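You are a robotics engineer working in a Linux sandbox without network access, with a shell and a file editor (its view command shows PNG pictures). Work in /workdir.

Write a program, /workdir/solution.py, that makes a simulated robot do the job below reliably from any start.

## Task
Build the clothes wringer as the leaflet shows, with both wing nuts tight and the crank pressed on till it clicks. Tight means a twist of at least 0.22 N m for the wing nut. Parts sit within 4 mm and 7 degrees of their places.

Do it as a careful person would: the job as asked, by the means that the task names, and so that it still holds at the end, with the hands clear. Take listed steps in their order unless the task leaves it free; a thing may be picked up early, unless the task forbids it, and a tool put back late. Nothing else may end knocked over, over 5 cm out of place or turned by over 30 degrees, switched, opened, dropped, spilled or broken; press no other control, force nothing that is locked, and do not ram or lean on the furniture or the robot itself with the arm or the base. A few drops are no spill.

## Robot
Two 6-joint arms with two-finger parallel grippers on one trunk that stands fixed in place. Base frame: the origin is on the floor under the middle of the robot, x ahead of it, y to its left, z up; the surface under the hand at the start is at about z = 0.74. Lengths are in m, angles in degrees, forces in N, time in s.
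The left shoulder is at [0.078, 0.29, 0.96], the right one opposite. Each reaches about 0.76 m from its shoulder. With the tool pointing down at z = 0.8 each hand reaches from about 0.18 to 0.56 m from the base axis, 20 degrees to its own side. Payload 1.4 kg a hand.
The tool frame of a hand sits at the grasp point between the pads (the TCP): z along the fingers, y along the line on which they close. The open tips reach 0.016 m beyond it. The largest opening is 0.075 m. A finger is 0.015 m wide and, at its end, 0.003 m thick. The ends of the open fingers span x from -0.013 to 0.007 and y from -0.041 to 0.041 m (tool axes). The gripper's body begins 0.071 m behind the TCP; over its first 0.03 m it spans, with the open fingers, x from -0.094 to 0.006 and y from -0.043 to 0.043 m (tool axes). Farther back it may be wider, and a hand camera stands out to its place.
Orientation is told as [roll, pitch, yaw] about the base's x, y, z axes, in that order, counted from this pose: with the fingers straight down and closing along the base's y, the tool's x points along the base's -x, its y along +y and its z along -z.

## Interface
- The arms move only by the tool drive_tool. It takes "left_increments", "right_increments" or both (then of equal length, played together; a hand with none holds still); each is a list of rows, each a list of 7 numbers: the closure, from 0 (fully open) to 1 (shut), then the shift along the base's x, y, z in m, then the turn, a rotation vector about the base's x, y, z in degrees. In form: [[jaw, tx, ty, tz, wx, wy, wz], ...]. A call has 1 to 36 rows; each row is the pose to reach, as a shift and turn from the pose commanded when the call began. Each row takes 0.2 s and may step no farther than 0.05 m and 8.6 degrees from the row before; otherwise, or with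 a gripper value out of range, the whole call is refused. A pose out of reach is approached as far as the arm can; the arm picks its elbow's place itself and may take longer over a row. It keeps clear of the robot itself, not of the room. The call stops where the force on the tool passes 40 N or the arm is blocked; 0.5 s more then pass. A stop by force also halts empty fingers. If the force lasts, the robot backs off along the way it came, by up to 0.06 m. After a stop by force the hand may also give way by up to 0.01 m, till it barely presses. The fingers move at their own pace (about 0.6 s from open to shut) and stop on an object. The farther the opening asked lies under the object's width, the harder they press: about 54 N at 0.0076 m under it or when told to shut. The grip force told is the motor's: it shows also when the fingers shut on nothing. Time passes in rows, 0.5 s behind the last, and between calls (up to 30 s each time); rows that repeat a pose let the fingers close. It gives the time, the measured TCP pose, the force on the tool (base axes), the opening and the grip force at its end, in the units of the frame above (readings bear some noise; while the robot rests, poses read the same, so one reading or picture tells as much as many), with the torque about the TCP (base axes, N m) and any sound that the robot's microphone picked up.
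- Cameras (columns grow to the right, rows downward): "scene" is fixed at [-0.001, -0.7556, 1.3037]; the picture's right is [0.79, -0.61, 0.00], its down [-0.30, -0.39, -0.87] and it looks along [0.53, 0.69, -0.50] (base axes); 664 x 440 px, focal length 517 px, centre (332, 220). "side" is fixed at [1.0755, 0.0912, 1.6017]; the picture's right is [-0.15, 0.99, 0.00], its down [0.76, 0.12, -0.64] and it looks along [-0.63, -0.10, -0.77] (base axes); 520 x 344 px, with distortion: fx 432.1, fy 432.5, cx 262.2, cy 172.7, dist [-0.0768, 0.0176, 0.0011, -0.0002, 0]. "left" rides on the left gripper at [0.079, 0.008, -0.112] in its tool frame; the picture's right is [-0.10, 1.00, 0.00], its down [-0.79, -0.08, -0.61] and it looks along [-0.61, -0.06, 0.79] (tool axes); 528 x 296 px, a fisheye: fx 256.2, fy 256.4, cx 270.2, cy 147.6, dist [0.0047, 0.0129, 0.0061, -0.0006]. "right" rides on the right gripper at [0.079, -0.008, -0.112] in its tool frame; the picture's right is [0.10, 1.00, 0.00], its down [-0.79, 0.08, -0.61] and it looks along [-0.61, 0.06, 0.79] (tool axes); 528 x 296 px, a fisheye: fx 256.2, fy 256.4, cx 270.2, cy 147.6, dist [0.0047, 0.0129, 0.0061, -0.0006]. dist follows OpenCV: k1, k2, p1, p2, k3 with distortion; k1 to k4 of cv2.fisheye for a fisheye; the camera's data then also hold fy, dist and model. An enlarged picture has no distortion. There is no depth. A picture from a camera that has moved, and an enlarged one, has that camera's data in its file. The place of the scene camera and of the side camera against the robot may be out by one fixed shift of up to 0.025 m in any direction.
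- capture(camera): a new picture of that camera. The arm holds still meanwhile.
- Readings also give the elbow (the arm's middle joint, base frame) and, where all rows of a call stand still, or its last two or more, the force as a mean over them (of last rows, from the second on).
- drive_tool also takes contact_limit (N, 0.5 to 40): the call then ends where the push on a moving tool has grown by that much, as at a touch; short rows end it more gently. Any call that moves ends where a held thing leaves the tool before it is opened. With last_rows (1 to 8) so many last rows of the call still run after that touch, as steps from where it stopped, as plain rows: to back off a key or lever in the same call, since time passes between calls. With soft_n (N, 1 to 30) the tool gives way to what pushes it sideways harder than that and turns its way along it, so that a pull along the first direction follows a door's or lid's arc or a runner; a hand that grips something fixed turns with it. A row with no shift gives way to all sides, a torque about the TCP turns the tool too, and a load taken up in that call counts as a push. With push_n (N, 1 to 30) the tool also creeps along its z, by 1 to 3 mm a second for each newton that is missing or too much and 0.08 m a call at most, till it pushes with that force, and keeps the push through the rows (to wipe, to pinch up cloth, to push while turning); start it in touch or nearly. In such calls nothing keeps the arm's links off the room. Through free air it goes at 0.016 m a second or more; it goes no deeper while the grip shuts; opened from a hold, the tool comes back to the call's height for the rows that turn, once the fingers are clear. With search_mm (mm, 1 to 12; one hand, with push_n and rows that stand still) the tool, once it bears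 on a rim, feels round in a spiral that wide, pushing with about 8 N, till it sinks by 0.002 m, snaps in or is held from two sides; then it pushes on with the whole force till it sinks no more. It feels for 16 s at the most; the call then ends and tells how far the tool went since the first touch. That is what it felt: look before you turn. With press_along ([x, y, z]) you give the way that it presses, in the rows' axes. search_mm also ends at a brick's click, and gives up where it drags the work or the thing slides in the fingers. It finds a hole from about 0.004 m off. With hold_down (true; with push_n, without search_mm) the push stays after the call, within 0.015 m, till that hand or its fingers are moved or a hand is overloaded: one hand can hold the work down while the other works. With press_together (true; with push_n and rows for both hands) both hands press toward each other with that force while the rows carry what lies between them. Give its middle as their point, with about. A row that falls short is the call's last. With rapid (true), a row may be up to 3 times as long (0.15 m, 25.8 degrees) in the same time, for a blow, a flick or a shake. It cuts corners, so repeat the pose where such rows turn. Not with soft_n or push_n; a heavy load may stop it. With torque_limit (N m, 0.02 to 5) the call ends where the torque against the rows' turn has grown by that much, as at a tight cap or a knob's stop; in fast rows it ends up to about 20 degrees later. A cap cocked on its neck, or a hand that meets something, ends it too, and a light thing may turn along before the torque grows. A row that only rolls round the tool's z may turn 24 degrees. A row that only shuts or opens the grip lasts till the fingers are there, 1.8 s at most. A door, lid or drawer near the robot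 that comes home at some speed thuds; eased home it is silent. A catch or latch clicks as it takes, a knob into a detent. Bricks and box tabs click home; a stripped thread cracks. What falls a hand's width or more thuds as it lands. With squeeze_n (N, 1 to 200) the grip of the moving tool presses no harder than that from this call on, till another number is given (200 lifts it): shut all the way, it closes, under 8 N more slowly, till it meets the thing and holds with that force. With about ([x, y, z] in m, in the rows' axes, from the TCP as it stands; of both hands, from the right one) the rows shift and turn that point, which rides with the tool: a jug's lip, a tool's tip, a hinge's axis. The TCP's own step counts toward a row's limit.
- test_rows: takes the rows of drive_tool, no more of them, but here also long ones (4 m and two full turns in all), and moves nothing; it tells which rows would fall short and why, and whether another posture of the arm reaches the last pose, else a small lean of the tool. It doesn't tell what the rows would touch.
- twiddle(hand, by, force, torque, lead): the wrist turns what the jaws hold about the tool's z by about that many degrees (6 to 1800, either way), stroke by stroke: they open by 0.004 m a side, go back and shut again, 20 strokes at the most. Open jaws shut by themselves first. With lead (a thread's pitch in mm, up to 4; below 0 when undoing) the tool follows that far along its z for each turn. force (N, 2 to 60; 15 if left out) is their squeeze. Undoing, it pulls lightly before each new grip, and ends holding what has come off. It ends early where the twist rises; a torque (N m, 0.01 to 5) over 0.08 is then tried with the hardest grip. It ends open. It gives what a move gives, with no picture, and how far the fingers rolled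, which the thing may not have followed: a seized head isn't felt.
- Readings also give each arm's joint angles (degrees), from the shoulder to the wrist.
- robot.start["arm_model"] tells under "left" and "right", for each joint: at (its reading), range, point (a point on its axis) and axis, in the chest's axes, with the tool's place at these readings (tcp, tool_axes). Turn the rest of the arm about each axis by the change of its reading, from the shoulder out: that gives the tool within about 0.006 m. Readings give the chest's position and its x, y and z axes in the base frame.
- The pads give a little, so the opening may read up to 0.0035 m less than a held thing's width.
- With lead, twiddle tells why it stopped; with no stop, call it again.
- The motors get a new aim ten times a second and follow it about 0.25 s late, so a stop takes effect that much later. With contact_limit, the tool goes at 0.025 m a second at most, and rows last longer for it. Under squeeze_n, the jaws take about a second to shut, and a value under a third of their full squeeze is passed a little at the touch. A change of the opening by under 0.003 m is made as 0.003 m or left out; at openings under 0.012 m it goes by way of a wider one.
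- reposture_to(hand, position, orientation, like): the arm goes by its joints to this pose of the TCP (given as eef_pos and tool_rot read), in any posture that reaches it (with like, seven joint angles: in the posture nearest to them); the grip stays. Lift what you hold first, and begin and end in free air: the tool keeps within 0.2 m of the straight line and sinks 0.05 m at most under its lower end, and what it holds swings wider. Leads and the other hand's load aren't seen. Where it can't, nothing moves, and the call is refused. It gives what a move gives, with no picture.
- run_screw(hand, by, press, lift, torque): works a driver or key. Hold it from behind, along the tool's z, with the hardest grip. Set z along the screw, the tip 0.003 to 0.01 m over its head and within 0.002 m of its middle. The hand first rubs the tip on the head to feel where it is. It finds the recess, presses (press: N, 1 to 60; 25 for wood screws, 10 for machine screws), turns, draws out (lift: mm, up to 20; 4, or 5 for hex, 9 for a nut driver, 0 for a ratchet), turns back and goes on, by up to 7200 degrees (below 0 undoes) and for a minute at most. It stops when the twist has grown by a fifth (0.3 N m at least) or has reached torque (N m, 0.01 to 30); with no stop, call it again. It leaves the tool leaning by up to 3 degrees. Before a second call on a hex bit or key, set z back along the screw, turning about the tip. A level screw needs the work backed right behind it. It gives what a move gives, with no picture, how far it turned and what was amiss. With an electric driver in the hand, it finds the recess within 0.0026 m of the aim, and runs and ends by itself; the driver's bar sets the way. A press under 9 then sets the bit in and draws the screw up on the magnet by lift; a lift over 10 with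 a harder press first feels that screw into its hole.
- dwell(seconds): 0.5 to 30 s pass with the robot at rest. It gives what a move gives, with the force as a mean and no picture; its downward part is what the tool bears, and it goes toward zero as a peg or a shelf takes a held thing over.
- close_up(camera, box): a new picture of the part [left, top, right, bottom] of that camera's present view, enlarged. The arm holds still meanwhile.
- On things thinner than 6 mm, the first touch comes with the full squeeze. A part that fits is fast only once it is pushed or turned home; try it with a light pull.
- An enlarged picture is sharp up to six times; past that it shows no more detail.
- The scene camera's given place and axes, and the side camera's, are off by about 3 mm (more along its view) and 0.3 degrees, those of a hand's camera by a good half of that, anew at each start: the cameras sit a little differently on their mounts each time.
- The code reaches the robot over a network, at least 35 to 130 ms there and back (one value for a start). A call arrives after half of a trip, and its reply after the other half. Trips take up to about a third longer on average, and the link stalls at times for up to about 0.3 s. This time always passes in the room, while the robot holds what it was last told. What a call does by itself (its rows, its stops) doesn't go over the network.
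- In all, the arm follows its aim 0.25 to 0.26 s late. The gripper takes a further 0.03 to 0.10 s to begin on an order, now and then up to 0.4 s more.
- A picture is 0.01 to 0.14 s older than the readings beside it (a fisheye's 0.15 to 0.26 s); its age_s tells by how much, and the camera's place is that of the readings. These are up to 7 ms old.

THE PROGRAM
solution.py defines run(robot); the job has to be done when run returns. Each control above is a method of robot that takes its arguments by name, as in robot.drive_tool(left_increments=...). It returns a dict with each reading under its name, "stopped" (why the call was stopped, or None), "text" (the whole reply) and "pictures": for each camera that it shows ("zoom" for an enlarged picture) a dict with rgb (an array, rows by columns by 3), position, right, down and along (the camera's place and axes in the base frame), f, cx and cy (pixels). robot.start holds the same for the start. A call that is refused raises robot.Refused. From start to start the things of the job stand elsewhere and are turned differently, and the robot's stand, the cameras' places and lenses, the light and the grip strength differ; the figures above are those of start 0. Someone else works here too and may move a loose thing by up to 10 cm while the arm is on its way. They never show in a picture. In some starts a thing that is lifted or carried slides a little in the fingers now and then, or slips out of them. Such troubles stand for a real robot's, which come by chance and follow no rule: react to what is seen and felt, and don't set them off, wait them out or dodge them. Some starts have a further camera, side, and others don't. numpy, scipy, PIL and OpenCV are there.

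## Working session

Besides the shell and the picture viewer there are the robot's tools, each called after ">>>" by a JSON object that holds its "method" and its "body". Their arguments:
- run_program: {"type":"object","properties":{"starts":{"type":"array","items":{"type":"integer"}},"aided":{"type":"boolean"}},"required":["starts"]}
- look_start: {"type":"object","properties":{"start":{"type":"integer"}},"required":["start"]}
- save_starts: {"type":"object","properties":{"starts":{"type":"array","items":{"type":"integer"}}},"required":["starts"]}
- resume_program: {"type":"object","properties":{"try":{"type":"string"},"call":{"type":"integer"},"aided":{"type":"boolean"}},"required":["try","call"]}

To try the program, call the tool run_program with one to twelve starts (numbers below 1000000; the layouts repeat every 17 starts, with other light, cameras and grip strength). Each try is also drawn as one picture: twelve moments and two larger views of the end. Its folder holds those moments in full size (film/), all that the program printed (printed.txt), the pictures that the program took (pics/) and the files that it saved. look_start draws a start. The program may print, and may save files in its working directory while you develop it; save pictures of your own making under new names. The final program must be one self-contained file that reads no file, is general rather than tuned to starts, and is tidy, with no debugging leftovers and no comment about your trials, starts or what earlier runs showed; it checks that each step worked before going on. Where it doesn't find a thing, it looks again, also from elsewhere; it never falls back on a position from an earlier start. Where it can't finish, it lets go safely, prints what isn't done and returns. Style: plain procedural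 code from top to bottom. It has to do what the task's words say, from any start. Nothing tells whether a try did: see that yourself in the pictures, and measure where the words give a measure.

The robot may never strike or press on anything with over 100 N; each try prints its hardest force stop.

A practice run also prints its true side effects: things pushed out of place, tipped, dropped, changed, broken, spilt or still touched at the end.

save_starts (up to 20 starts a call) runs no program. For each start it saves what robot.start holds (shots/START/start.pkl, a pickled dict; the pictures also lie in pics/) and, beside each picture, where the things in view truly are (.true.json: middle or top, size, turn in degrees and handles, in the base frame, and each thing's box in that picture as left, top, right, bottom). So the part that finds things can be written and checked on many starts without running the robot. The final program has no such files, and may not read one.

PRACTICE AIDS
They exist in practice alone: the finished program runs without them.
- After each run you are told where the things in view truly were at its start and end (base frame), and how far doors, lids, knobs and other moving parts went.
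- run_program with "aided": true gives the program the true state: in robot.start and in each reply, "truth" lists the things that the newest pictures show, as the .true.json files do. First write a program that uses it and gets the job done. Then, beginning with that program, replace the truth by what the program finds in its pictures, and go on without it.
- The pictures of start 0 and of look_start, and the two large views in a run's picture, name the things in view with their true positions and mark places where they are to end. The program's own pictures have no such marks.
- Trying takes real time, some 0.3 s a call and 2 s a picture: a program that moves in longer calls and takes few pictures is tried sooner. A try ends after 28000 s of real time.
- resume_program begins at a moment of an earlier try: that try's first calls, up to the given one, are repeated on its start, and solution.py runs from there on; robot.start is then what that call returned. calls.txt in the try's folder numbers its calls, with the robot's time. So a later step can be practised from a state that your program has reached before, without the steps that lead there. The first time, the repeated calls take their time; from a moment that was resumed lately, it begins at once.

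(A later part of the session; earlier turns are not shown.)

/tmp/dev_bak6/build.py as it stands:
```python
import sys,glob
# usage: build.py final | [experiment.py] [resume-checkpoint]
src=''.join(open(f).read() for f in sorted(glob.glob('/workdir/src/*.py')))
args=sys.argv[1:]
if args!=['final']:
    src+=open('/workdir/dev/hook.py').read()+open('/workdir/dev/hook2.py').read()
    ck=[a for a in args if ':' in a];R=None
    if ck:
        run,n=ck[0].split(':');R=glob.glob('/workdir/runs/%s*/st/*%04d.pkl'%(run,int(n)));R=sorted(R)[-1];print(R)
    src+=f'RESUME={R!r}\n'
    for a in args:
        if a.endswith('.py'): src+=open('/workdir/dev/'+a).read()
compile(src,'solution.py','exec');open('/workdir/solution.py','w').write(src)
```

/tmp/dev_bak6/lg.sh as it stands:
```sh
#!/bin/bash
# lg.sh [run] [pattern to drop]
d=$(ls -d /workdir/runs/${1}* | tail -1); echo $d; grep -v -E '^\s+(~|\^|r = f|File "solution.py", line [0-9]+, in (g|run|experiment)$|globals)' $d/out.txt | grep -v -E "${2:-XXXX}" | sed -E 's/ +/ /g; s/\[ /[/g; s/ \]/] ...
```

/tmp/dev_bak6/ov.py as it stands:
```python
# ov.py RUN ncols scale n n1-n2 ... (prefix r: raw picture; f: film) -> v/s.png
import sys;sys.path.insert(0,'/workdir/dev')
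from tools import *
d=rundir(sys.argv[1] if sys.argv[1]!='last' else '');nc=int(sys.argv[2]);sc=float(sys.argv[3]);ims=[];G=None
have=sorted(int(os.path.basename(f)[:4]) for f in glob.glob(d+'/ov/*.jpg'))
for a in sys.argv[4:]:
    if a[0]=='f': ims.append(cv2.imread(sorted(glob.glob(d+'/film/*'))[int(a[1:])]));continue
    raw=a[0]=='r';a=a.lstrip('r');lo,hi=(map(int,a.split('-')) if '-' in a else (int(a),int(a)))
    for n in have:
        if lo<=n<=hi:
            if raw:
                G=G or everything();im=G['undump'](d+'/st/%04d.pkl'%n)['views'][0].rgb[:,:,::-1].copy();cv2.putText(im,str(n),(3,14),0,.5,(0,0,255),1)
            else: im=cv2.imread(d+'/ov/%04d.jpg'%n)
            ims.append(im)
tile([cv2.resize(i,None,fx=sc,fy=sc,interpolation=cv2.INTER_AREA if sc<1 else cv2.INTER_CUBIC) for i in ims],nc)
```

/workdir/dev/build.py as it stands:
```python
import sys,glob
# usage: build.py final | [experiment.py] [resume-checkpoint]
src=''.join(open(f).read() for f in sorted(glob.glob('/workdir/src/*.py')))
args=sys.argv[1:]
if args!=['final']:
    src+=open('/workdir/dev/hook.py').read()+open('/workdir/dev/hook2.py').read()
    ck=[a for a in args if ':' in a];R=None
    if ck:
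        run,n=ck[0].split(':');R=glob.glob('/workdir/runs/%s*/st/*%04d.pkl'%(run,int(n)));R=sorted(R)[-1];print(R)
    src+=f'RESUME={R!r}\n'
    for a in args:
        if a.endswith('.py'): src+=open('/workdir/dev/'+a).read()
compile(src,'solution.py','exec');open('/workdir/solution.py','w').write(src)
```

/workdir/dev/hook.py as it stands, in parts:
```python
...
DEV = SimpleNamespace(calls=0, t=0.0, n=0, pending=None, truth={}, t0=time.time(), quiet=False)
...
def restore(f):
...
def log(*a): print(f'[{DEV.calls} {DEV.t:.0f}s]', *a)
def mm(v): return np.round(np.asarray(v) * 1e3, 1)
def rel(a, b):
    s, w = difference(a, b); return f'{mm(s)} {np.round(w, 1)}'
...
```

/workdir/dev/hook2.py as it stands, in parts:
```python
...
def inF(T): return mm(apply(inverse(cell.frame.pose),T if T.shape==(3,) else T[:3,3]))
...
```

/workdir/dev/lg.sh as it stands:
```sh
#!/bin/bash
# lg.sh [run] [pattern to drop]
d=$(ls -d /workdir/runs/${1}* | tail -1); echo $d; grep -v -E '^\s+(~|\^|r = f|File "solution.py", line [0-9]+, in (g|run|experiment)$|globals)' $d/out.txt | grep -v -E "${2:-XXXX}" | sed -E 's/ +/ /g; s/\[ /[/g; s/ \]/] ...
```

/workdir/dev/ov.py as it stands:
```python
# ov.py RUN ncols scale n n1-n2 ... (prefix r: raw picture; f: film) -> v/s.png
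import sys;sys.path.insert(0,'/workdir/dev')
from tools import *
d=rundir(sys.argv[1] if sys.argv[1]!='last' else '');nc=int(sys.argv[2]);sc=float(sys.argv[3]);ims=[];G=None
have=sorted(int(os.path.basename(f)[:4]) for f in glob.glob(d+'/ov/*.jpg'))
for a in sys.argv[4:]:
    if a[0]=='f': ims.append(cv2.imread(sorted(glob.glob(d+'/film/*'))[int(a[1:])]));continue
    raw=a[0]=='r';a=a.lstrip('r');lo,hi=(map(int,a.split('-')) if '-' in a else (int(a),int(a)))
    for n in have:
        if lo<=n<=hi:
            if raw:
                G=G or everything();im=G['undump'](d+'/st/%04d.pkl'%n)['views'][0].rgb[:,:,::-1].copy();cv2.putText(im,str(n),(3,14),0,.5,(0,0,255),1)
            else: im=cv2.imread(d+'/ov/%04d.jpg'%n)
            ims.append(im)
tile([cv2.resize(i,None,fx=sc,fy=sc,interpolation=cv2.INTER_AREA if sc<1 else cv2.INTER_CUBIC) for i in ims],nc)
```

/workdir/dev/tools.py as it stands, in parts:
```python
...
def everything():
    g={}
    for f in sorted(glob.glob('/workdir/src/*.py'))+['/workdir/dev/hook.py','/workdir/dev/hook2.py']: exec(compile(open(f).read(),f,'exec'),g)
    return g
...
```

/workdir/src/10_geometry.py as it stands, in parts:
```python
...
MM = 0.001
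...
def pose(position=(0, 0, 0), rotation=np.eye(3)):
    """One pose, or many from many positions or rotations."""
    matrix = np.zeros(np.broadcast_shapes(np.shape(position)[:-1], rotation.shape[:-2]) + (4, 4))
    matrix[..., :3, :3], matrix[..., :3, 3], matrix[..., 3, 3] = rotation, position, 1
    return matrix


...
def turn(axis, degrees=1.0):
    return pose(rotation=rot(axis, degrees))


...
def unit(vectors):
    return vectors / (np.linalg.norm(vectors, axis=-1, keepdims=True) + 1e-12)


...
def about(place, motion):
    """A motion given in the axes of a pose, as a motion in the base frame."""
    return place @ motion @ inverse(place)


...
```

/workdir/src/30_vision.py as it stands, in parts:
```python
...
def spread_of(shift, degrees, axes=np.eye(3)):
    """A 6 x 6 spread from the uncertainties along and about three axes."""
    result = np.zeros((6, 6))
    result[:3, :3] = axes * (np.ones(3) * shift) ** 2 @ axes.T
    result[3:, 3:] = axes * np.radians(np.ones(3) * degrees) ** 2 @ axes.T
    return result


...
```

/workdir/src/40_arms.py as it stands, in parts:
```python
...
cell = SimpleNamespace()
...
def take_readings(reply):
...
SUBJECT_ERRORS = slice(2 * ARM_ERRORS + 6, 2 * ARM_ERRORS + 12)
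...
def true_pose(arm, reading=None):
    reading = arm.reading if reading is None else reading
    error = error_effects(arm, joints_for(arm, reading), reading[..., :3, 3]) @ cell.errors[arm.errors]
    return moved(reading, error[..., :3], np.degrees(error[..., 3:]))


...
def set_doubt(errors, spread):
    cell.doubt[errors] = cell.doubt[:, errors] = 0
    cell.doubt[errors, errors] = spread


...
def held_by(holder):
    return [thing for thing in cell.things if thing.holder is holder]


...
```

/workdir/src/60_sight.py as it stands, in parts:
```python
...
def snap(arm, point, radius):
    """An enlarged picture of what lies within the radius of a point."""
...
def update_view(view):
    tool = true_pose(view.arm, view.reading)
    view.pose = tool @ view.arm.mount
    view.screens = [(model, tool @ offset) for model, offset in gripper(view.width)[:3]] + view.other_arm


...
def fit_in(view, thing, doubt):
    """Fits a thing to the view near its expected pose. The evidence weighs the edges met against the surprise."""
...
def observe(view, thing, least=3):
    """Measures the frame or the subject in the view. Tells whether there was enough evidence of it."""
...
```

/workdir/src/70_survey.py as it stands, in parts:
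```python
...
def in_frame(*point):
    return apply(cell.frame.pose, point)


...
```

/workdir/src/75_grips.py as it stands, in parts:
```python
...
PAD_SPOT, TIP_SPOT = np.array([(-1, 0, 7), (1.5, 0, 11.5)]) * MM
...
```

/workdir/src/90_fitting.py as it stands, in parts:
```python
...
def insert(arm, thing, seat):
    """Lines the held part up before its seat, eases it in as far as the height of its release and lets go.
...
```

View /workdir/v/s.png

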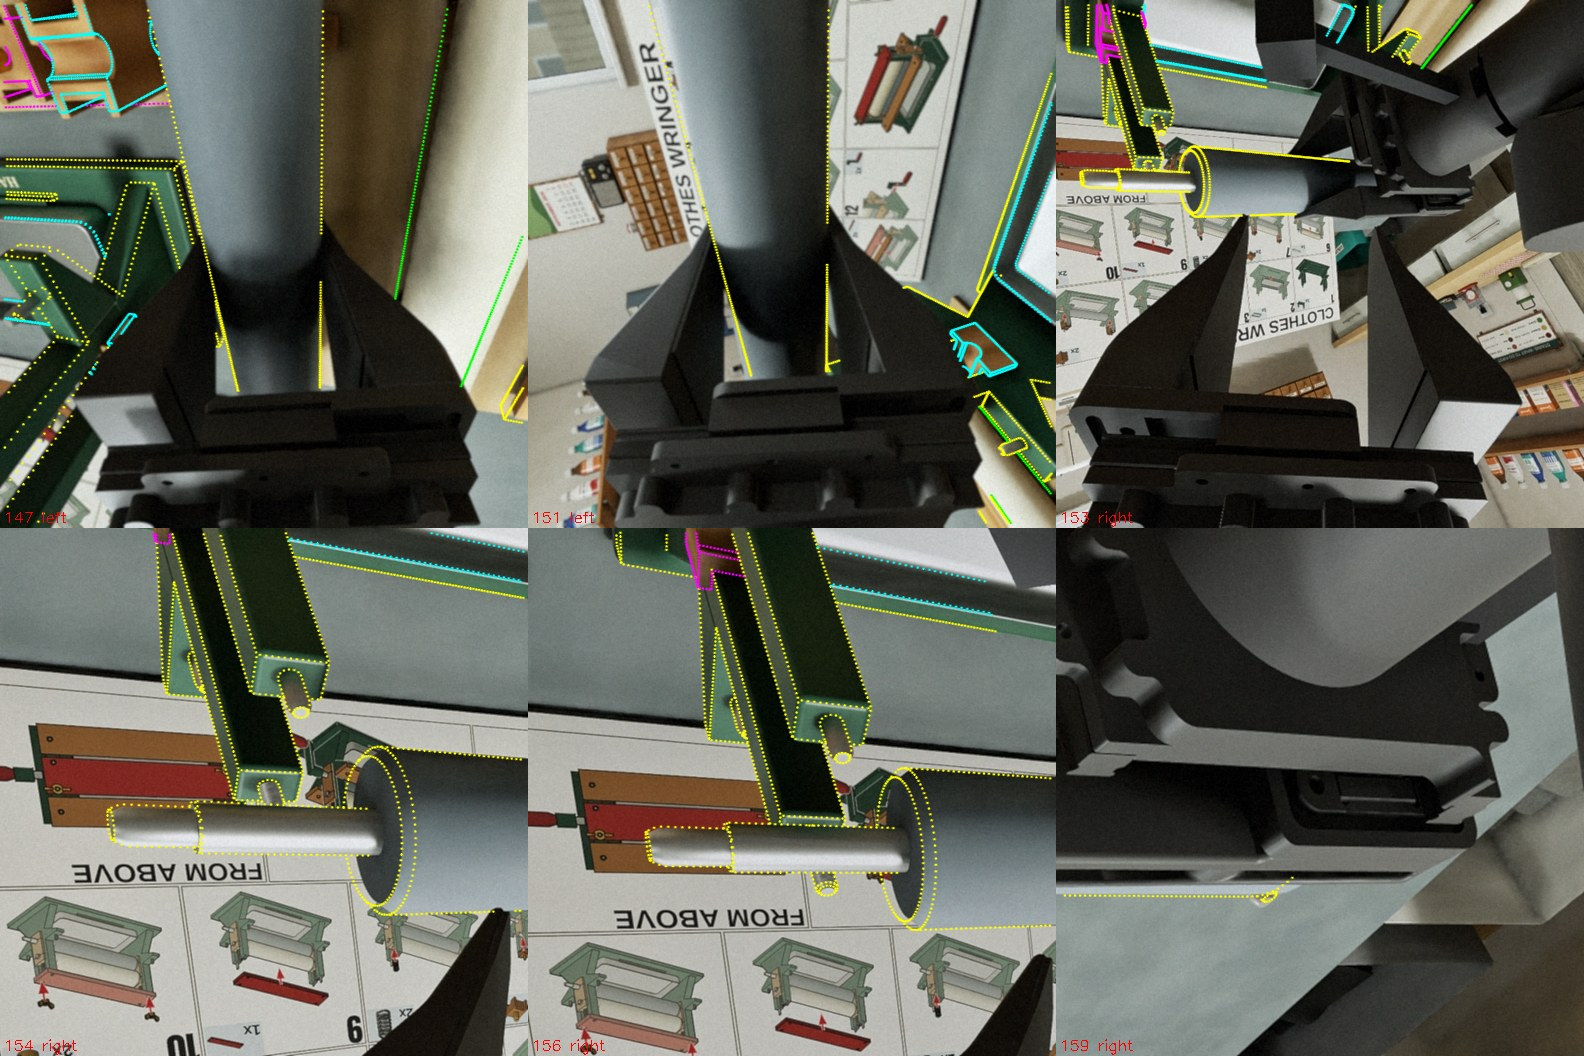

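```bash
cd /workdir; python3 dev/ov.py 042_start34 3 1 147 151 153 154 156 159
```

```text
(no output)
```

View /workdir/v/s.png

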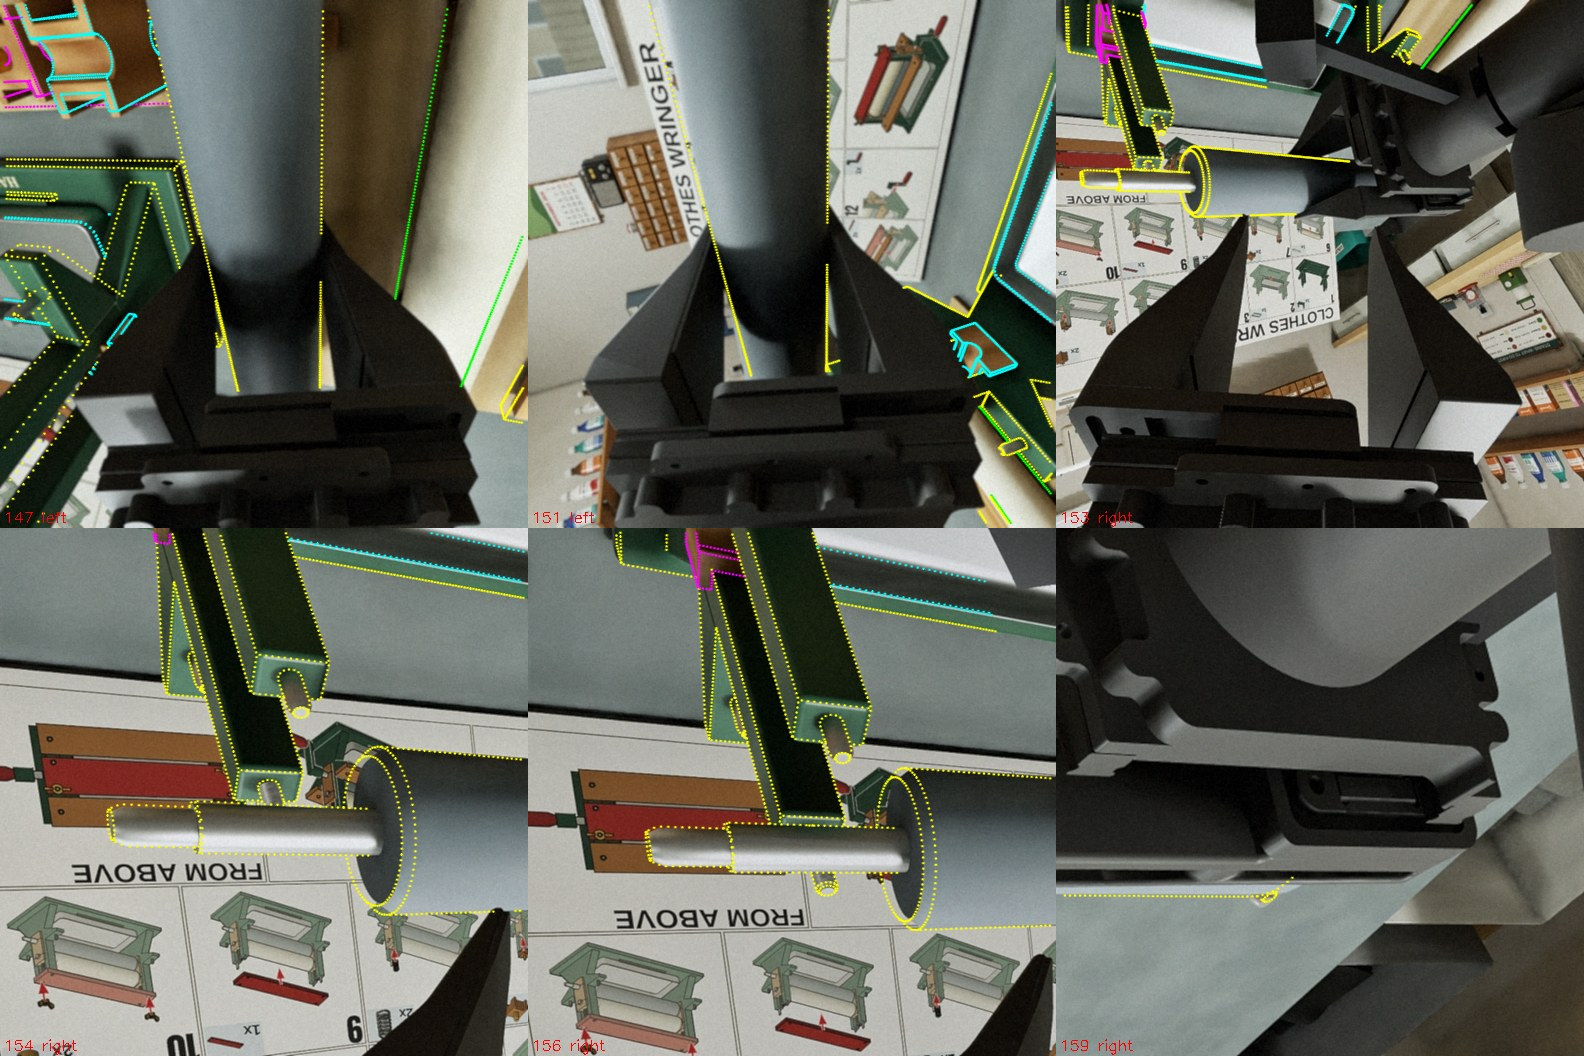

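```bash
cd /workdir; cat dev/tools.py | head -40; cat > /tmp/a.py <<'E'
import sys;sys.path.insert(0,'/workdir/dev')
from tools import *
g=everything();globals().update(g)
ims=[]
for n in (147,150,151,153,154,156,157):
    d=restore(f'/workdir/runs/042_start34/st/{n:04d}.pkl');v=d['views'][0]
    t=held_by(cell.arms[0])[0]
    if n==147: p0=t.pose.copy()
    update_view(v);DEV.quiet=True
    if v.arm.name=='right': observe(v,cell.frame,6)
    print(n,v.arm.name,'rel to grip',rel(t.pose,p0))
    out=[]
    for a in np.arange(-6,7,2):
        t.pose=about(pose(PAD_SPOT),turn(Y,a))@p0
        set_doubt(SUBJECT_ERRORS,spread_of((3*MM,0.5*MM,2*MM),(0.7,0.5,0.7),t.pose[:3,:3].T))
        f=fit_in(v,t,cell.doubt);out.append(f'{a}:{f.score:.2f}/{f.evidence:.0f}')
    print('   ',*out)
E
python3 /tmp/a.py
```

```text
import sys,os,json,glob,pickle,time
def load(*names):
    g={}
    for n in names: exec(compile(open(glob.glob(f'/workdir/src/{n}*.py')[0]).read(),n,'exec'),g)
    return g
import numpy as np,cv2
def pic(run,n):
    f=glob.glob('/workdir/runs/%03d_*/pics/%03d_*.png'%(run,n))[0]
    d=json.load(open(f[:-3]+'json'));d['rgb']=cv2.imread(f)[:,:,::-1].copy();return d
def overlay(G,view,bodies,scale=1.5,screens=(),cols=((0,255,255),(255,0,255),(0,0,255),(255,255,0)),text=''):
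    im=cv2.resize(view.rgb[:,:,::-1],None,fx=scale,fy=scale,interpolation=cv2.INTER_CUBIC)
    for k,(m,p) in enumerate(bodies):
        i=G['visible_edges'](view,m,p,list(screens)+[b for j,b in enumerate(bodies) if j!=k],most=3000)
        px=(G['project'](view,G['apply'](p,m.points[i]))+.5)*scale-.5
        for u,v in px: cv2.circle(im,(int(u*16),int(v*16)),12,cols[k%len(cols)],-1,cv2.LINE_AA,4)
    cv2.putText(im,text,(3,14),0,.5,(0,255,0),1)
    return im
def tile(ims,n,out='/workdir/v/s.png'):
    H=max(i.shape[0] for i in ims);W=max(i.shape[1] for i in ims)
    ims=[cv2.copyMakeBorder(i,0,H-i.shape[0],0,W-i.shape[1],0) for i in ims]
    while len(ims)%n: ims.append(np.zeros_like(ims[0]))
    cv2.imwrite(out,np.vstack([np.hstack(ims[i:i+n]) for i in range(0,len(ims),n)]))
def truth(s):
    T={}
    for f in glob.glob(f'/workdir/shots/{s}/pics/*.true.json'):
        for t in json.load(open(f))['things']: T[(t['name'],tuple(t['centre']))]=t
    return list(T.values())
def everything():
    g={}
    for f in sorted(glob.glob('/workdir/src/*.py'))+['/workdir/dev/hook.py','/workdir/dev/hook2.py']: exec(compile(open(f).read(),f,'exec'),g)
    return g
def rundir(r): return sorted(glob.glob('/workdir/runs/%s*'%r))[-1]
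147 left rel to grip [0. 0. 0.] [0. 0. 0.]
    -6:0.54/10 -4:0.53/8 -2:0.63/20 0:0.66/25 2:0.66/25 4:0.61/19 6:0.59/18
150 left rel to grip [-0.  -0.1 -0.6] [-0.   0.9  0.2]
    -6:0.60/14 -4:0.59/15 -2:0.60/18 0:0.62/22 2:0.61/20 4:0.63/23 6:0.62/23
151 left rel to grip [0.1 0.  1.3] [-0.   4.9 -0.4]
    -6:0.61/15 -4:0.60/17 -2:0.58/16 0:0.64/22 2:0.63/21 4:0.62/21 6:0.62/23
153 right rel to grip [0.1 0.  1.6] [ 0.   5.1 -0.4]
    -6:0.54/7 -4:0.53/9 -2:0.55/12 0:0.55/14 2:0.52/11 4:0.51/9 6:0.49/6
154 right rel to grip [0.3 0.1 1.3] [ 0.2  4.8 -0.5]
    -6:0.53/11 -4:0.51/13 -2:0.50/13 0:0.51/19 2:0.52/18 4:0.51/11 6:0.44/1
156 right rel to grip [0.1 0.1 1.2] [ 0.3  4.5 -0.6]
    -6:0.56/13 -4:0.57/21 -2:0.55/19 0:0.56/23 2:0.55/25 4:0.54/25 6:0.54/22
157 left rel to grip [0.1 0.2 1.1] [ 0.3  4.4 -0.6]
    -6:0.57/10 -4:0.57/12 -2:0.61/19 0:0.63/22 2:0.63/21 4:0.61/19 6:0.60/20
```

```bash
cd /workdir; cat > dev/x8.py <<'E'
def experiment(robot):
    take_readings(robot.start); DEV.calls = 168
    l, r = cell.arms
    log(inF(true_pose(l)), mm(l.width), l.force)
    for y in (0.126, -0.126): snap(r, in_frame(0, y, 0.09), 0.06)
E
python3 dev/build.py x8.py 042_start34:161
```

```text
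/workdir/runs/042_start34/st/0161.pkl
```

>>> {"method": "resume_program", "body": {"try": "042_start34", "call": 168}}

```text
start 34: the program ran to its end; ended at 294 s after 2 calls; force stops 0; side effects: none; picture: runs/045_start34/film.png
truly, at the start (base frame, m): wringer frame middle [0.555, 0.01, 0.843], turned -90.0 degrees; drip pan middle [0.555, -0.227, 0.759], turned 0.0 degrees; bottom bearing middle [0.428, 0.01, 0.758], turned 2.0 degrees; tall bearing middle [0.423, 0.156, 0.77], turned -90.0 degrees; pinned bearing middle [0.423, 0.098, 0.764], turned -90.0 degrees; coil spring middle [0.357, 0.084, 0.763], turned -55.0 degrees; feed board middle [0.495, 0.385, 0.761], turned 0.0 degrees; bottom bearing middle [0.334, 0.04, 0.758], turned -77.0 degrees; tall bearing middle [0.401, -0.138, 0.77], turned -56.0 degrees; pinned bearing middle [0.423, -0.078, 0.764], turned -90.0 degrees; coil spring middle [0.321, -0.039, 0.755], turned 87.0 degrees; feed board middle [0.495, -0.418, 0.761], turned 0.0 degrees; grey roller middle [0.493, 0.226, 0.77], turned -90.0 degrees; cream roller middle [0.495, 0.306, 0.77], turned -90.0 degrees; red bridge middle [0.537, -0.35, 0.762], turned -1.0 degrees; wing nut middle [0.36, 0.151, 0.756], turned -177.0 degrees
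truly, at the end (base frame, m): wringer frame middle [0.555, 0.01, 0.843], turned -90.0 degrees; drip pan middle [0.555, 0.01, 0.764], turned 91.0 degrees; bottom bearing middle [0.555, 0.135, 0.82], turned 90.0 degrees; tall bearing middle [0.423, 0.156, 0.77], turned -90.0 degrees; pinned bearing middle [0.423, 0.098, 0.764], turned -90.0 degrees; coil spring middle [0.357, 0.084, 0.763], turned -55.0 degrees; feed board middle [0.495, 0.385, 0.761], turned 0.0 degrees; bottom bearing middle [0.555, -0.115, 0.82], turned -90.0 degrees; tall bearing middle [0.401, -0.138, 0.77], turned -55.0 degrees; pinned bearing middle [0.423, -0.078, 0.764], turned -90.0 degrees; coil spring middle [0.321, -0.039, 0.755], turned 87.0 degrees; feed board middle [0.495, -0.418, 0.761], turned 0.0 degrees; grey roller middle [0.555, -0.003, 0.836], turned 3.0 degrees; cream roller middle [0.495, 0.306, 0.77], turned -90.0 degrees; red bridge middle [0.537, -0.35, 0.762], turned -1.0 degrees; wing nut middle [0.363, 0.151, 0.755], turned -177.0 degrees
```

```bash
cd /workdir; cat runs/045_start34/out.txt | cut -c1-200; dev/lg.sh 042_start39 " fit | settle | M " | cut -c1-150 | head -70
```

```text
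[168 0s] [ -0.3 -23.8  93.1] 50.9 [-0.3 -0.1  0.6]
[170 0s] END wall 11 cpu 1
/workdir/runs/042_start39
[36 57s] SEARCH
[36 57s] survey lacks []
[36 57s] == CK survey wall 291 cpu 61
[36 57s] TAKE r drip pan [-0.1 -235.6 16.2] w1 tilt40 yaw2 [-49.6 -60. 16.]
[45 98s] took 2.6 [0. -2.2 1.1] [-0.4 0. 0.]
[47 100s] INSERT r drip pan [0. 0. 12.5] h1 tilt41 yaw91
[63 129s] sits True [[1.6, -0.2, -0.2], [1.3, -0.2, 0.3]]
[63 129s] ended at [1.4 -0.3 12.8] [-0.46 0.24 179.89]
[63 129s] == CK drip pan wall 405 cpu 75
[65 143s] TAKE l bottom bearing [-112.6 25.6 17.] w27 tilt30 yaw-75 [11. 0. 18.]
[74 156s] took 26.1 [-2. -0. 0.6] [0. 0.4 0.]
[76 158s] INSERT l bottom bearing [0. 126. 70.] h57 tilt31 yaw0
[98 190s] sits True [[0.3, 0.2, -1.1]]
[98 190s] ended at [0.3 126.2 68.9] [-0.02 -0.28 -178.96]
[98 190s] == CK bottom bearing wall 505 cpu 90
[99 198s] TAKE l bottom bearing [-242.5 37.3 14.5] w38 tilt2 yaw-73 [0. -11.6 14.]
bottom bearing: the bottom bearing is not where it was
[105 208s] RECOVER
[109 213s] SEARCH
[114 225s] TAKE r bottom bearing [-240. 35.4 14.7] w38 tilt5 yaw-53 [0. -11.6 14.]
bottom bearing: the bottom bearing is not where it was
[122 239s] RECOVER
[126 244s] SEARCH
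[131 256s] TAKE l bottom bearing [-240.4 36.4 15.4] w38 tilt3 yaw-52 [0. -11.6 14.]
bottom bearing: the bottom bearing is not where it was
[137 270s] RECOVER
[141 275s] SEARCH
[146 288s] TAKE r bottom bearing [-240.2 36.3 14.8] w38 tilt3 yaw-38 [0. -11.6 14.]
bottom bearing: the bottom bearing is not where it was
[154 302s] RECOVER
[158 306s] SEARCH
[163 319s] TAKE l bottom bearing [-240.5 36.6 15.4] w38 tilt3 yaw-52 [0. -11.6 14.]
bottom bearing: the bottom bearing is not where it was
[169 333s] RECOVER
[173 338s] SEARCH
[178 352s] TAKE r bottom bearing [-240.5 36.6 15.4] w38 tilt3 yaw-35 [0. -11.6 14.]
bottom bearing: the bottom bearing is not where it was
[186 365s] RECOVER
[190 370s] SEARCH
[196 388s] TAKE r bottom bearing [-240.1 36.2 14.8] w38 tilt3 yaw-49 [0. -11.6 14.]
bottom bearing: the bottom bearing is not where it was
[204 401s] RECOVER
[208 406s] SEARCH
[214 425s] TAKE r bottom bearing [-240.6 36.4 15.3] w38 tilt3 yaw-52 [0. -11.6 14.]
bottom bearing: the bottom bearing is not where it was
Giving up: the bottom bearing could not be fitted
Not done: bottom bearing, grey roller, tall bearing, tall bearing, cream roller, pinned bearing, pinned bearing, spring, spring, bridge, wing nut, win
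[225 445s] END wall 801 cpu 148
```

```bash
cd /workdir; dev/lg.sh 042_start39 " settle |fit . frame" | awk -F'[][ ]' '$2>=99 && $2<=125' | cut -c1-130; python3 dev/ov.py 042_start39 4 0.65 99-122
```

```text
[99 198s] TAKE l bottom bearing [-242.5 37.3 14.5] w38 tilt2 yaw-73 [0. -11.6 14.]
[102 203s] fit l bottom bearing 0.68 n221 x6 e57 [1.7 -1.6 3.1] [-6.4 -1.9 -2.3]
[104 205s] fit l bottom bearing 0.35 n206 x1 e-15 [1.3 -0.2 -1.4] [-0.2 -0.5 -0.1]
[104 205s] fit l bottom bearing 0.37 n217 x1 e-11 BOLD [3.1 -0.2 -4.4] [-1.2 -1. -0.6]
[105 208s] RECOVER
[109 213s] SEARCH
[114 225s] TAKE r bottom bearing [-240. 35.4 14.7] w38 tilt5 yaw-53 [0. -11.6 14.]
[117 231s] fit r bottom bearing 0.64 n211 x3 e46 [-2.8 -0.8 4.6] [-4.4 -0.8 -2.]
[119 233s] fit r bottom bearing 0.61 n201 x3 e37 [-0.3 -0. -0.9] [0.7 1.3 0.1]
[119 233s] fit r bottom bearing 0.63 n205 x0 e44 BOLD [-0.1 0.1 -1.3] [2.1 2. 0.7]
[121 236s] fit r bottom bearing 0.08 n153 x49 e-69 [14.5 0.2 -1.4] [-0.2 -0.2 -0.3]
[121 236s] fit r bottom bearing 0.22 n136 x31 e-38 BOLD [27.3 -12.2 15.2] [4.3 17.1 -19.]
[122 239s] RECOVER
```

View /workdir/v/s.png

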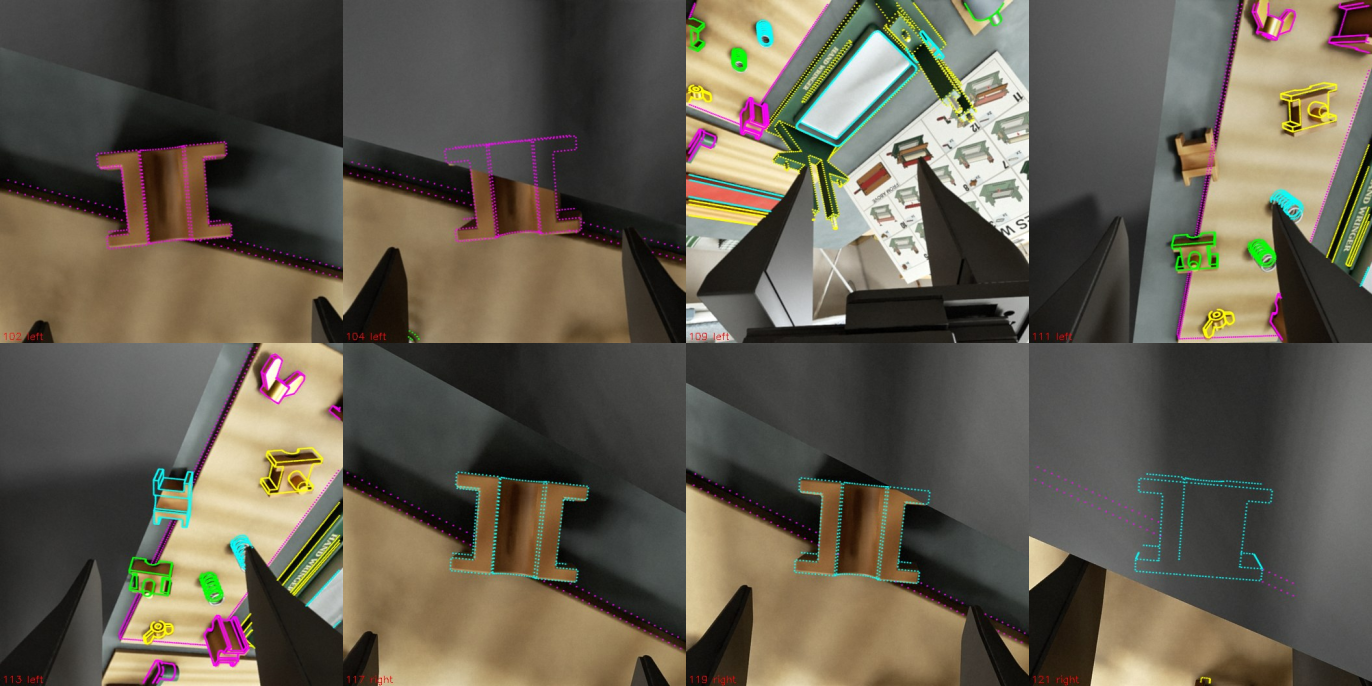

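```bash
cd /workdir; cat > /tmp/a.py <<'E'
import sys;sys.path.insert(0,'/workdir/dev')
from tools import *
g=everything();globals().update(g)
s=528/343
obs={102:[(0,47),(343,148)],104:[(0,130),(343,214)],111:[(148,0),(115,343)],113:[(228,0),(95,343)],117:[(0,35),(343,232)],119:[(0,25),(343,222)],121:[(0,173),(343,322)]}
A=[];b=[]
for n,ps in obs.items():
    d=restore(f'/workdir/runs/042_start39/st/{n:04d}.pkl');v=d['views'][0]
    for p in ps:
        p=np.array(p)*s;ray=v.pose[:3,:3]@((p[0]-v.cx)/v.f,(p[1]-v.cy)/v.f,1);o=v.pose[:3,3]
        nrm=unit(np.array([ray[2],-ray[0]]));A.append(nrm);b.append(nrm@o[[0,2]]);print(n,mm(o),np.round(ray,2))
x=np.linalg.lstsq(np.array(A),b,rcond=None)[0];print(mm(x),mm(np.array(A)@x-b))
E
python3 /tmp/a.py; cat dev/ov.py
```

```text
102 [138.2  39.4 954.6] [ 0.27 -0.25 -1.11]
102 [138.2  39.4 954.6] [ 0.23  0.3  -1.03]
104 [133.2  53.3 913.6] [ 0.45 -0.34 -0.93]
104 [133.2  53.3 913.6] [ 0.42  0.3  -0.93]
111 [ 125.7  109.1 1042.3] [ 0.21  0.17 -1.19]
111 [ 125.7  109.1 1042.3] [ 0.18 -0.67 -0.77]
113 [  99.2  182.2 1005.8] [ 0.47 -0.11 -1.13]
113 [  99.2  182.2 1005.8] [ 0.27 -0.88 -0.51]
117 [137.7  29.5 952.1] [ 0.34 -0.23 -1.1 ]
117 [137.7  29.5 952.1] [ 0.3   0.37 -0.96]
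119 [140.   37.8 917.5] [ 0.36 -0.34 -1.09]
119 [140.   37.8 917.5] [ 0.32  0.38 -0.94]
121 [138.3  34.3 889.3] [ 0.63 -0.23 -0.85]
121 [138.3  34.3 889.3] [ 0.54  0.55 -0.75]
[162.1 860. ] [-1.1 -2.2 -2.5 -4.  -4.3  6.  -2.  11.6  3.5  4.1 -3.1 -2.2 -1.6 -2.2]
# ov.py RUN ncols scale n n1-n2 ... (prefix r: raw picture; f: film) -> v/s.png
import sys;sys.path.insert(0,'/workdir/dev')
from tools import *
d=rundir(sys.argv[1] if sys.argv[1]!='last' else '');nc=int(sys.argv[2]);sc=float(sys.argv[3]);ims=[];G=None
have=sorted(int(os.path.basename(f)[:4]) for f in glob.glob(d+'/ov/*.jpg'))
for a in sys.argv[4:]:
    if a[0]=='f': ims.append(cv2.imread(sorted(glob.glob(d+'/film/*'))[int(a[1:])]));continue
    raw=a[0]=='r';a=a.lstrip('r');lo,hi=(map(int,a.split('-')) if '-' in a else (int(a),int(a)))
    for n in have:
        if lo<=n<=hi:
            if raw:
                G=G or everything();im=G['undump'](d+'/st/%04d.pkl'%n)['views'][0].rgb[:,:,::-1].copy();cv2.putText(im,str(n),(3,14),0,.5,(0,0,255),1)
            else: im=cv2.imread(d+'/ov/%04d.jpg'%n)
            ims.append(im)
tile([cv2.resize(i,None,fx=sc,fy=sc,interpolation=cv2.INTER_AREA if sc<1 else cv2.INTER_CUBIC) for i in ims],nc)
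```

```bash
cd /workdir; dev/lg.sh 042_start41 " fit | settle " | sed -n '/TAKE . bridge/,/CK bridge/p' | cut -c1-135 | awk 'NR<=46'; echo ...; dev/lg.sh 042_start41 " fit | settle " | sed -n '/TAKE . bridge/,/CK bridge/p' | cut -c1-135 | tail -14
```

```text
[424 707s] TAKE r bridge [-61.1 -347. 22.5] w56 tilt50 yaw-0 [0. 0. 9.]
[433 719s] took 55.4 [0. -0.2 -0.8] [-0.2 0. 0.]
[435 721s] PASS [377.9 103.7 885.3] [46.7 -26.96 112.74] tilt62 yaw61
[437 730s] TAKE l bridge [-226.8 137.7 148.5] w12 tilt47 yaw-75 [15. -40. 6.]
[446 741s] took 11.5 [-0.2 0.6 0.] [0. 0. 0.2]
[451 750s] INSERT l bridge [0. 0. 185.] h1 tilt90 yaw-9
[454 756s] M l L39 [-2.1 -2.2 221.3] [0.4 0.8 0.3] v [4.7 5.4] F [-2. 1. 0.]
[457 764s] M r L39 [-1.8 -3.3 219.6] [0.2 0.8 1.9] v [1.8 1.8] F [-2. 1. 0.]
[458 764s] M r NOFRAME L39 [-2.7 -2.8 220.4] [0.4 1.2 2.2] v [1.6 1.6] F [-2. 1. 0.]
[461 767s] M rl L25 [1.3 -1. 211.7] [-0.2 0.1 -0.1] v [1.6 1.6] F [-1. -1. -0.]
[464 770s] M rl L25 [0.4 -0.6 210.7] [0.2 -0.2 0.1] v [1.6 1.6] F [1. -0. -0.]
[467 774s] M rl L11 [0.2 0.2 208.2] [-0.9 -1.8 -0.1] v [1.6 1.6] F [-0. 0. 1.]
[470 778s] M rl L11 [0.6 0.7 199.4] [-2.3 -2.3 -0.2] v [1.6 1.6] F [-1. 0. 1.]
[475 783s] M rl L25 [-1.5 -0.8 208.9] [-0. 0.3 0.9] v [1.9 1.9] F [0. -1. -0.]
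[478 786s] M rl L25 [-1. 0.1 209.2] [0.1 0.2 -0.1] v [1.7 1.7] F [-1. 0. 1.]
[481 790s] M rl L25 [-0.4 -0.4 209.3] [-0.1 0. 0.1] v [1.7 1.7] F [-1. 0. -0.]
[484 793s] M rl L11 [-0.2 0.1 209.7] [-1.2 -1.9 0.2] v [1.6 1.6] F [-2. -0. 1.]
[487 797s] M rl L11 [0.3 -0.5 214.] [-2.9 -4.7 0.1] v [1.6 1.6] F [-2. 2. 3.]
[492 803s] M rl L25 [-0.7 0.3 209.4] [0.4 0. 0.6] v [1.8 1.9] F [-1. 1. 1.]
[495 806s] M rl L25 [-0.4 -0.8 210.7] [-0.1 0.2 -0.3] v [1.7 1.7] F [0. 0. 1.]
[498 810s] M rl L25 [-0. 1.3 210.1] [-0.2 -0. -0.1] v [1.7 1.6] F [0. -1. 1.]
[501 813s] M rl L11 [-0.1 1.5 209.9] [-1.4 -2. -0.1] v [1.6 1.6] F [-2. 1. 2.]
[504 817s] M rl L11 [-0.1 1.4 214.3] [-3.1 -4.9 -0.3] v [1.6 1.6] F [-3. 1. 4.]
[509 824s] M rl L25 [0.5 0.5 209.4] [0.2 0.3 0.5] v [1.8 1.9] F [1. 0. -1.]
[512 827s] M rl L25 [1. -0.7 209.4] [0.2 -0.1 0.2] v [1.7 1.7] F [-0. -1. -1.]
[515 830s] M rl L25 [0.3 -0.2 210.4] [-0.1 0.2 0.] v [1.6 1.6] F [0. 0. 0.]
[518 834s] M rl L11 [0.5 0.2 209.3] [-1.1 -1.7 0.] v [1.6 1.6] F [-1. -0. 0.]
[521 837s] M rl L11 [0.9 -0.4 213.5] [-2.7 -4.5 -0.] v [1.6 1.6] F [-3. 1. 2.]
[526 844s] M rl L25 [-0.5 -1. 210.6] [-0.2 0.1 0.3] v [1.8 1.9] F [-1. -1. -1.]
[529 848s] M rl L25 [-0.5 -0.1 211.5] [-0.1 -0. 0.1] v [1.7 1.7] F [-1. -1. 0.]
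[532 851s] M rl L11 [-0.6 0.2 209.1] [-1. -1.7 0.1] v [1.6 1.6] F [-2. 1. 3.]
[535 855s] M rl L11 [-0.5 0.2 213.6] [-2.7 -4.5 0.1] v [1.6 1.6] F [-4. 1. 4.]
bridge: the bridge does not go in
[537 859s] RECOVER
[542 864s] INSERT l bridge [0. 0. 185.] h1 tilt90 yaw-11
[546 870s] M l L39 [2.2 2.2 224.1] [-0.3 -0.2 -0.2] v [4.1 5.3] F [2. -0. -3.]
[549 878s] M r L39 [-1.3 2.7 224.] [-0.3 -0.4 0.1] v [1.5 1.4] F [0. -1. -2.]
[550 878s] M r NOFRAME L39 [-1.4 2.9 223.9] [-0.3 -0.1 0.1] v [1.3 1.3] F [0. -1. -2.]
[553 882s] M rl L25 [-0.4 -0.4 210.5] [0.3 0.2 0.1] v [1.3 1.3] F [1. -1. -2.]
[556 885s] M rl L11 [-0.3 -0.1 208.9] [-0.8 -1.4 0.] v [1.3 1.4] F [-3. -0. 1.]
[559 889s] M rl L11 [-0.3 -0.4 212.7] [-2.3 -4. -0.1] v [1.3 1.4] F [-3. 1. 3.]
[564 895s] M rl L25 [-0.5 -0.3 209.2] [0.2 0.5 0.5] v [1.5 1.6] F [1. -0. 1.]
[567 898s] M rl L25 [0.7 1.8 210.2] [0.2 -0. 0.1] v [1.5 1.5] F [-1. 0. -0.]
[570 902s] M rl L25 [-0.1 0.1 209.8] [-0. -0.1 -0.] v [1.4 1.4] F [0. -0. 1.]
[573 905s] M rl L11 [-0.1 0.3 210.1] [-1.2 -2. -0.1] v [1.4 1.4] F [-2. 0. 2.]
[576 909s] M rl L11 [0.5 -0.1 214.4] [-2.9 -5. -0.1] v [1.4 1.4] F [-3. 1. 2.]
...
[908 1327s] M lr L25 [-0.4 1. 208.9] [-0.2 0.5 2.] v [1.1 1.1] F [1. -0. 0.]
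[912 1331s] M lr L25 [-0.4 0.6 209.] [0.2 0.3 0.1] v [1. 1.] F [1. 0. -0.]
[916 1335s] M lr L11 [-0.6 0.4 206.7] [0.4 -1.9 0.2] v [0.9 1.] F [-0. -1. 2.]
[920 1339s] M lr L11 [-0.6 0.5 205.1] [0.3 -4.4 0.3] v [0.9 0.9] F [-2. -1. 3.]
[926 1345s] M lr L25 [-0. 0.2 209.6] [0.3 0.9 0.1] v [2.3 2.3] F [0. -0. -0.]
[930 1349s] M lr L25 [0.7 -1.3 208.9] [-0.3 -0.4 0.1] v [1. 1.1] F [-0. 0. -0.]
[934 1353s] M lr L25 [0.9 -0.8 210.6] [-0.2 0. -0.2] v [0.9 1.] F [0. -0. 0.]
[938 1357s] M lr L11 [0.3 -0.8 196.] [-0.3 -0.5 -0.4] v [0.9 0.9] F [-0. -0. 0.]
[944 1363s] M lr L0 [1.7 6.4 186.2] [-0.1 -0.8 1.4] v [6.5 6.3] F 
[944 1363s] sits False [[-1.4, 5.9, 0.7], [4.8, 7.0, 1.6]]
[950 1378s] M l L0 [-0.4 0.7 183.7] [-0.2 0.1 0.1] v [1.1 1.2] F 
[950 1378s] sits True [[-0.5, 0.7, -1.7], [-0.2, 0.8, -0.9]]
[950 1378s] ended at [-0.4 0.7 183.7] [-0.22 -0.31 -179.94]
[950 1378s] == CK bridge wall 2640 cpu 371
```

```bash
cd /workdir; python3 dev/ov.py 042_start41 4 0.7 456-467 560-560 552-556 937-938
```

```text
(no output)
```

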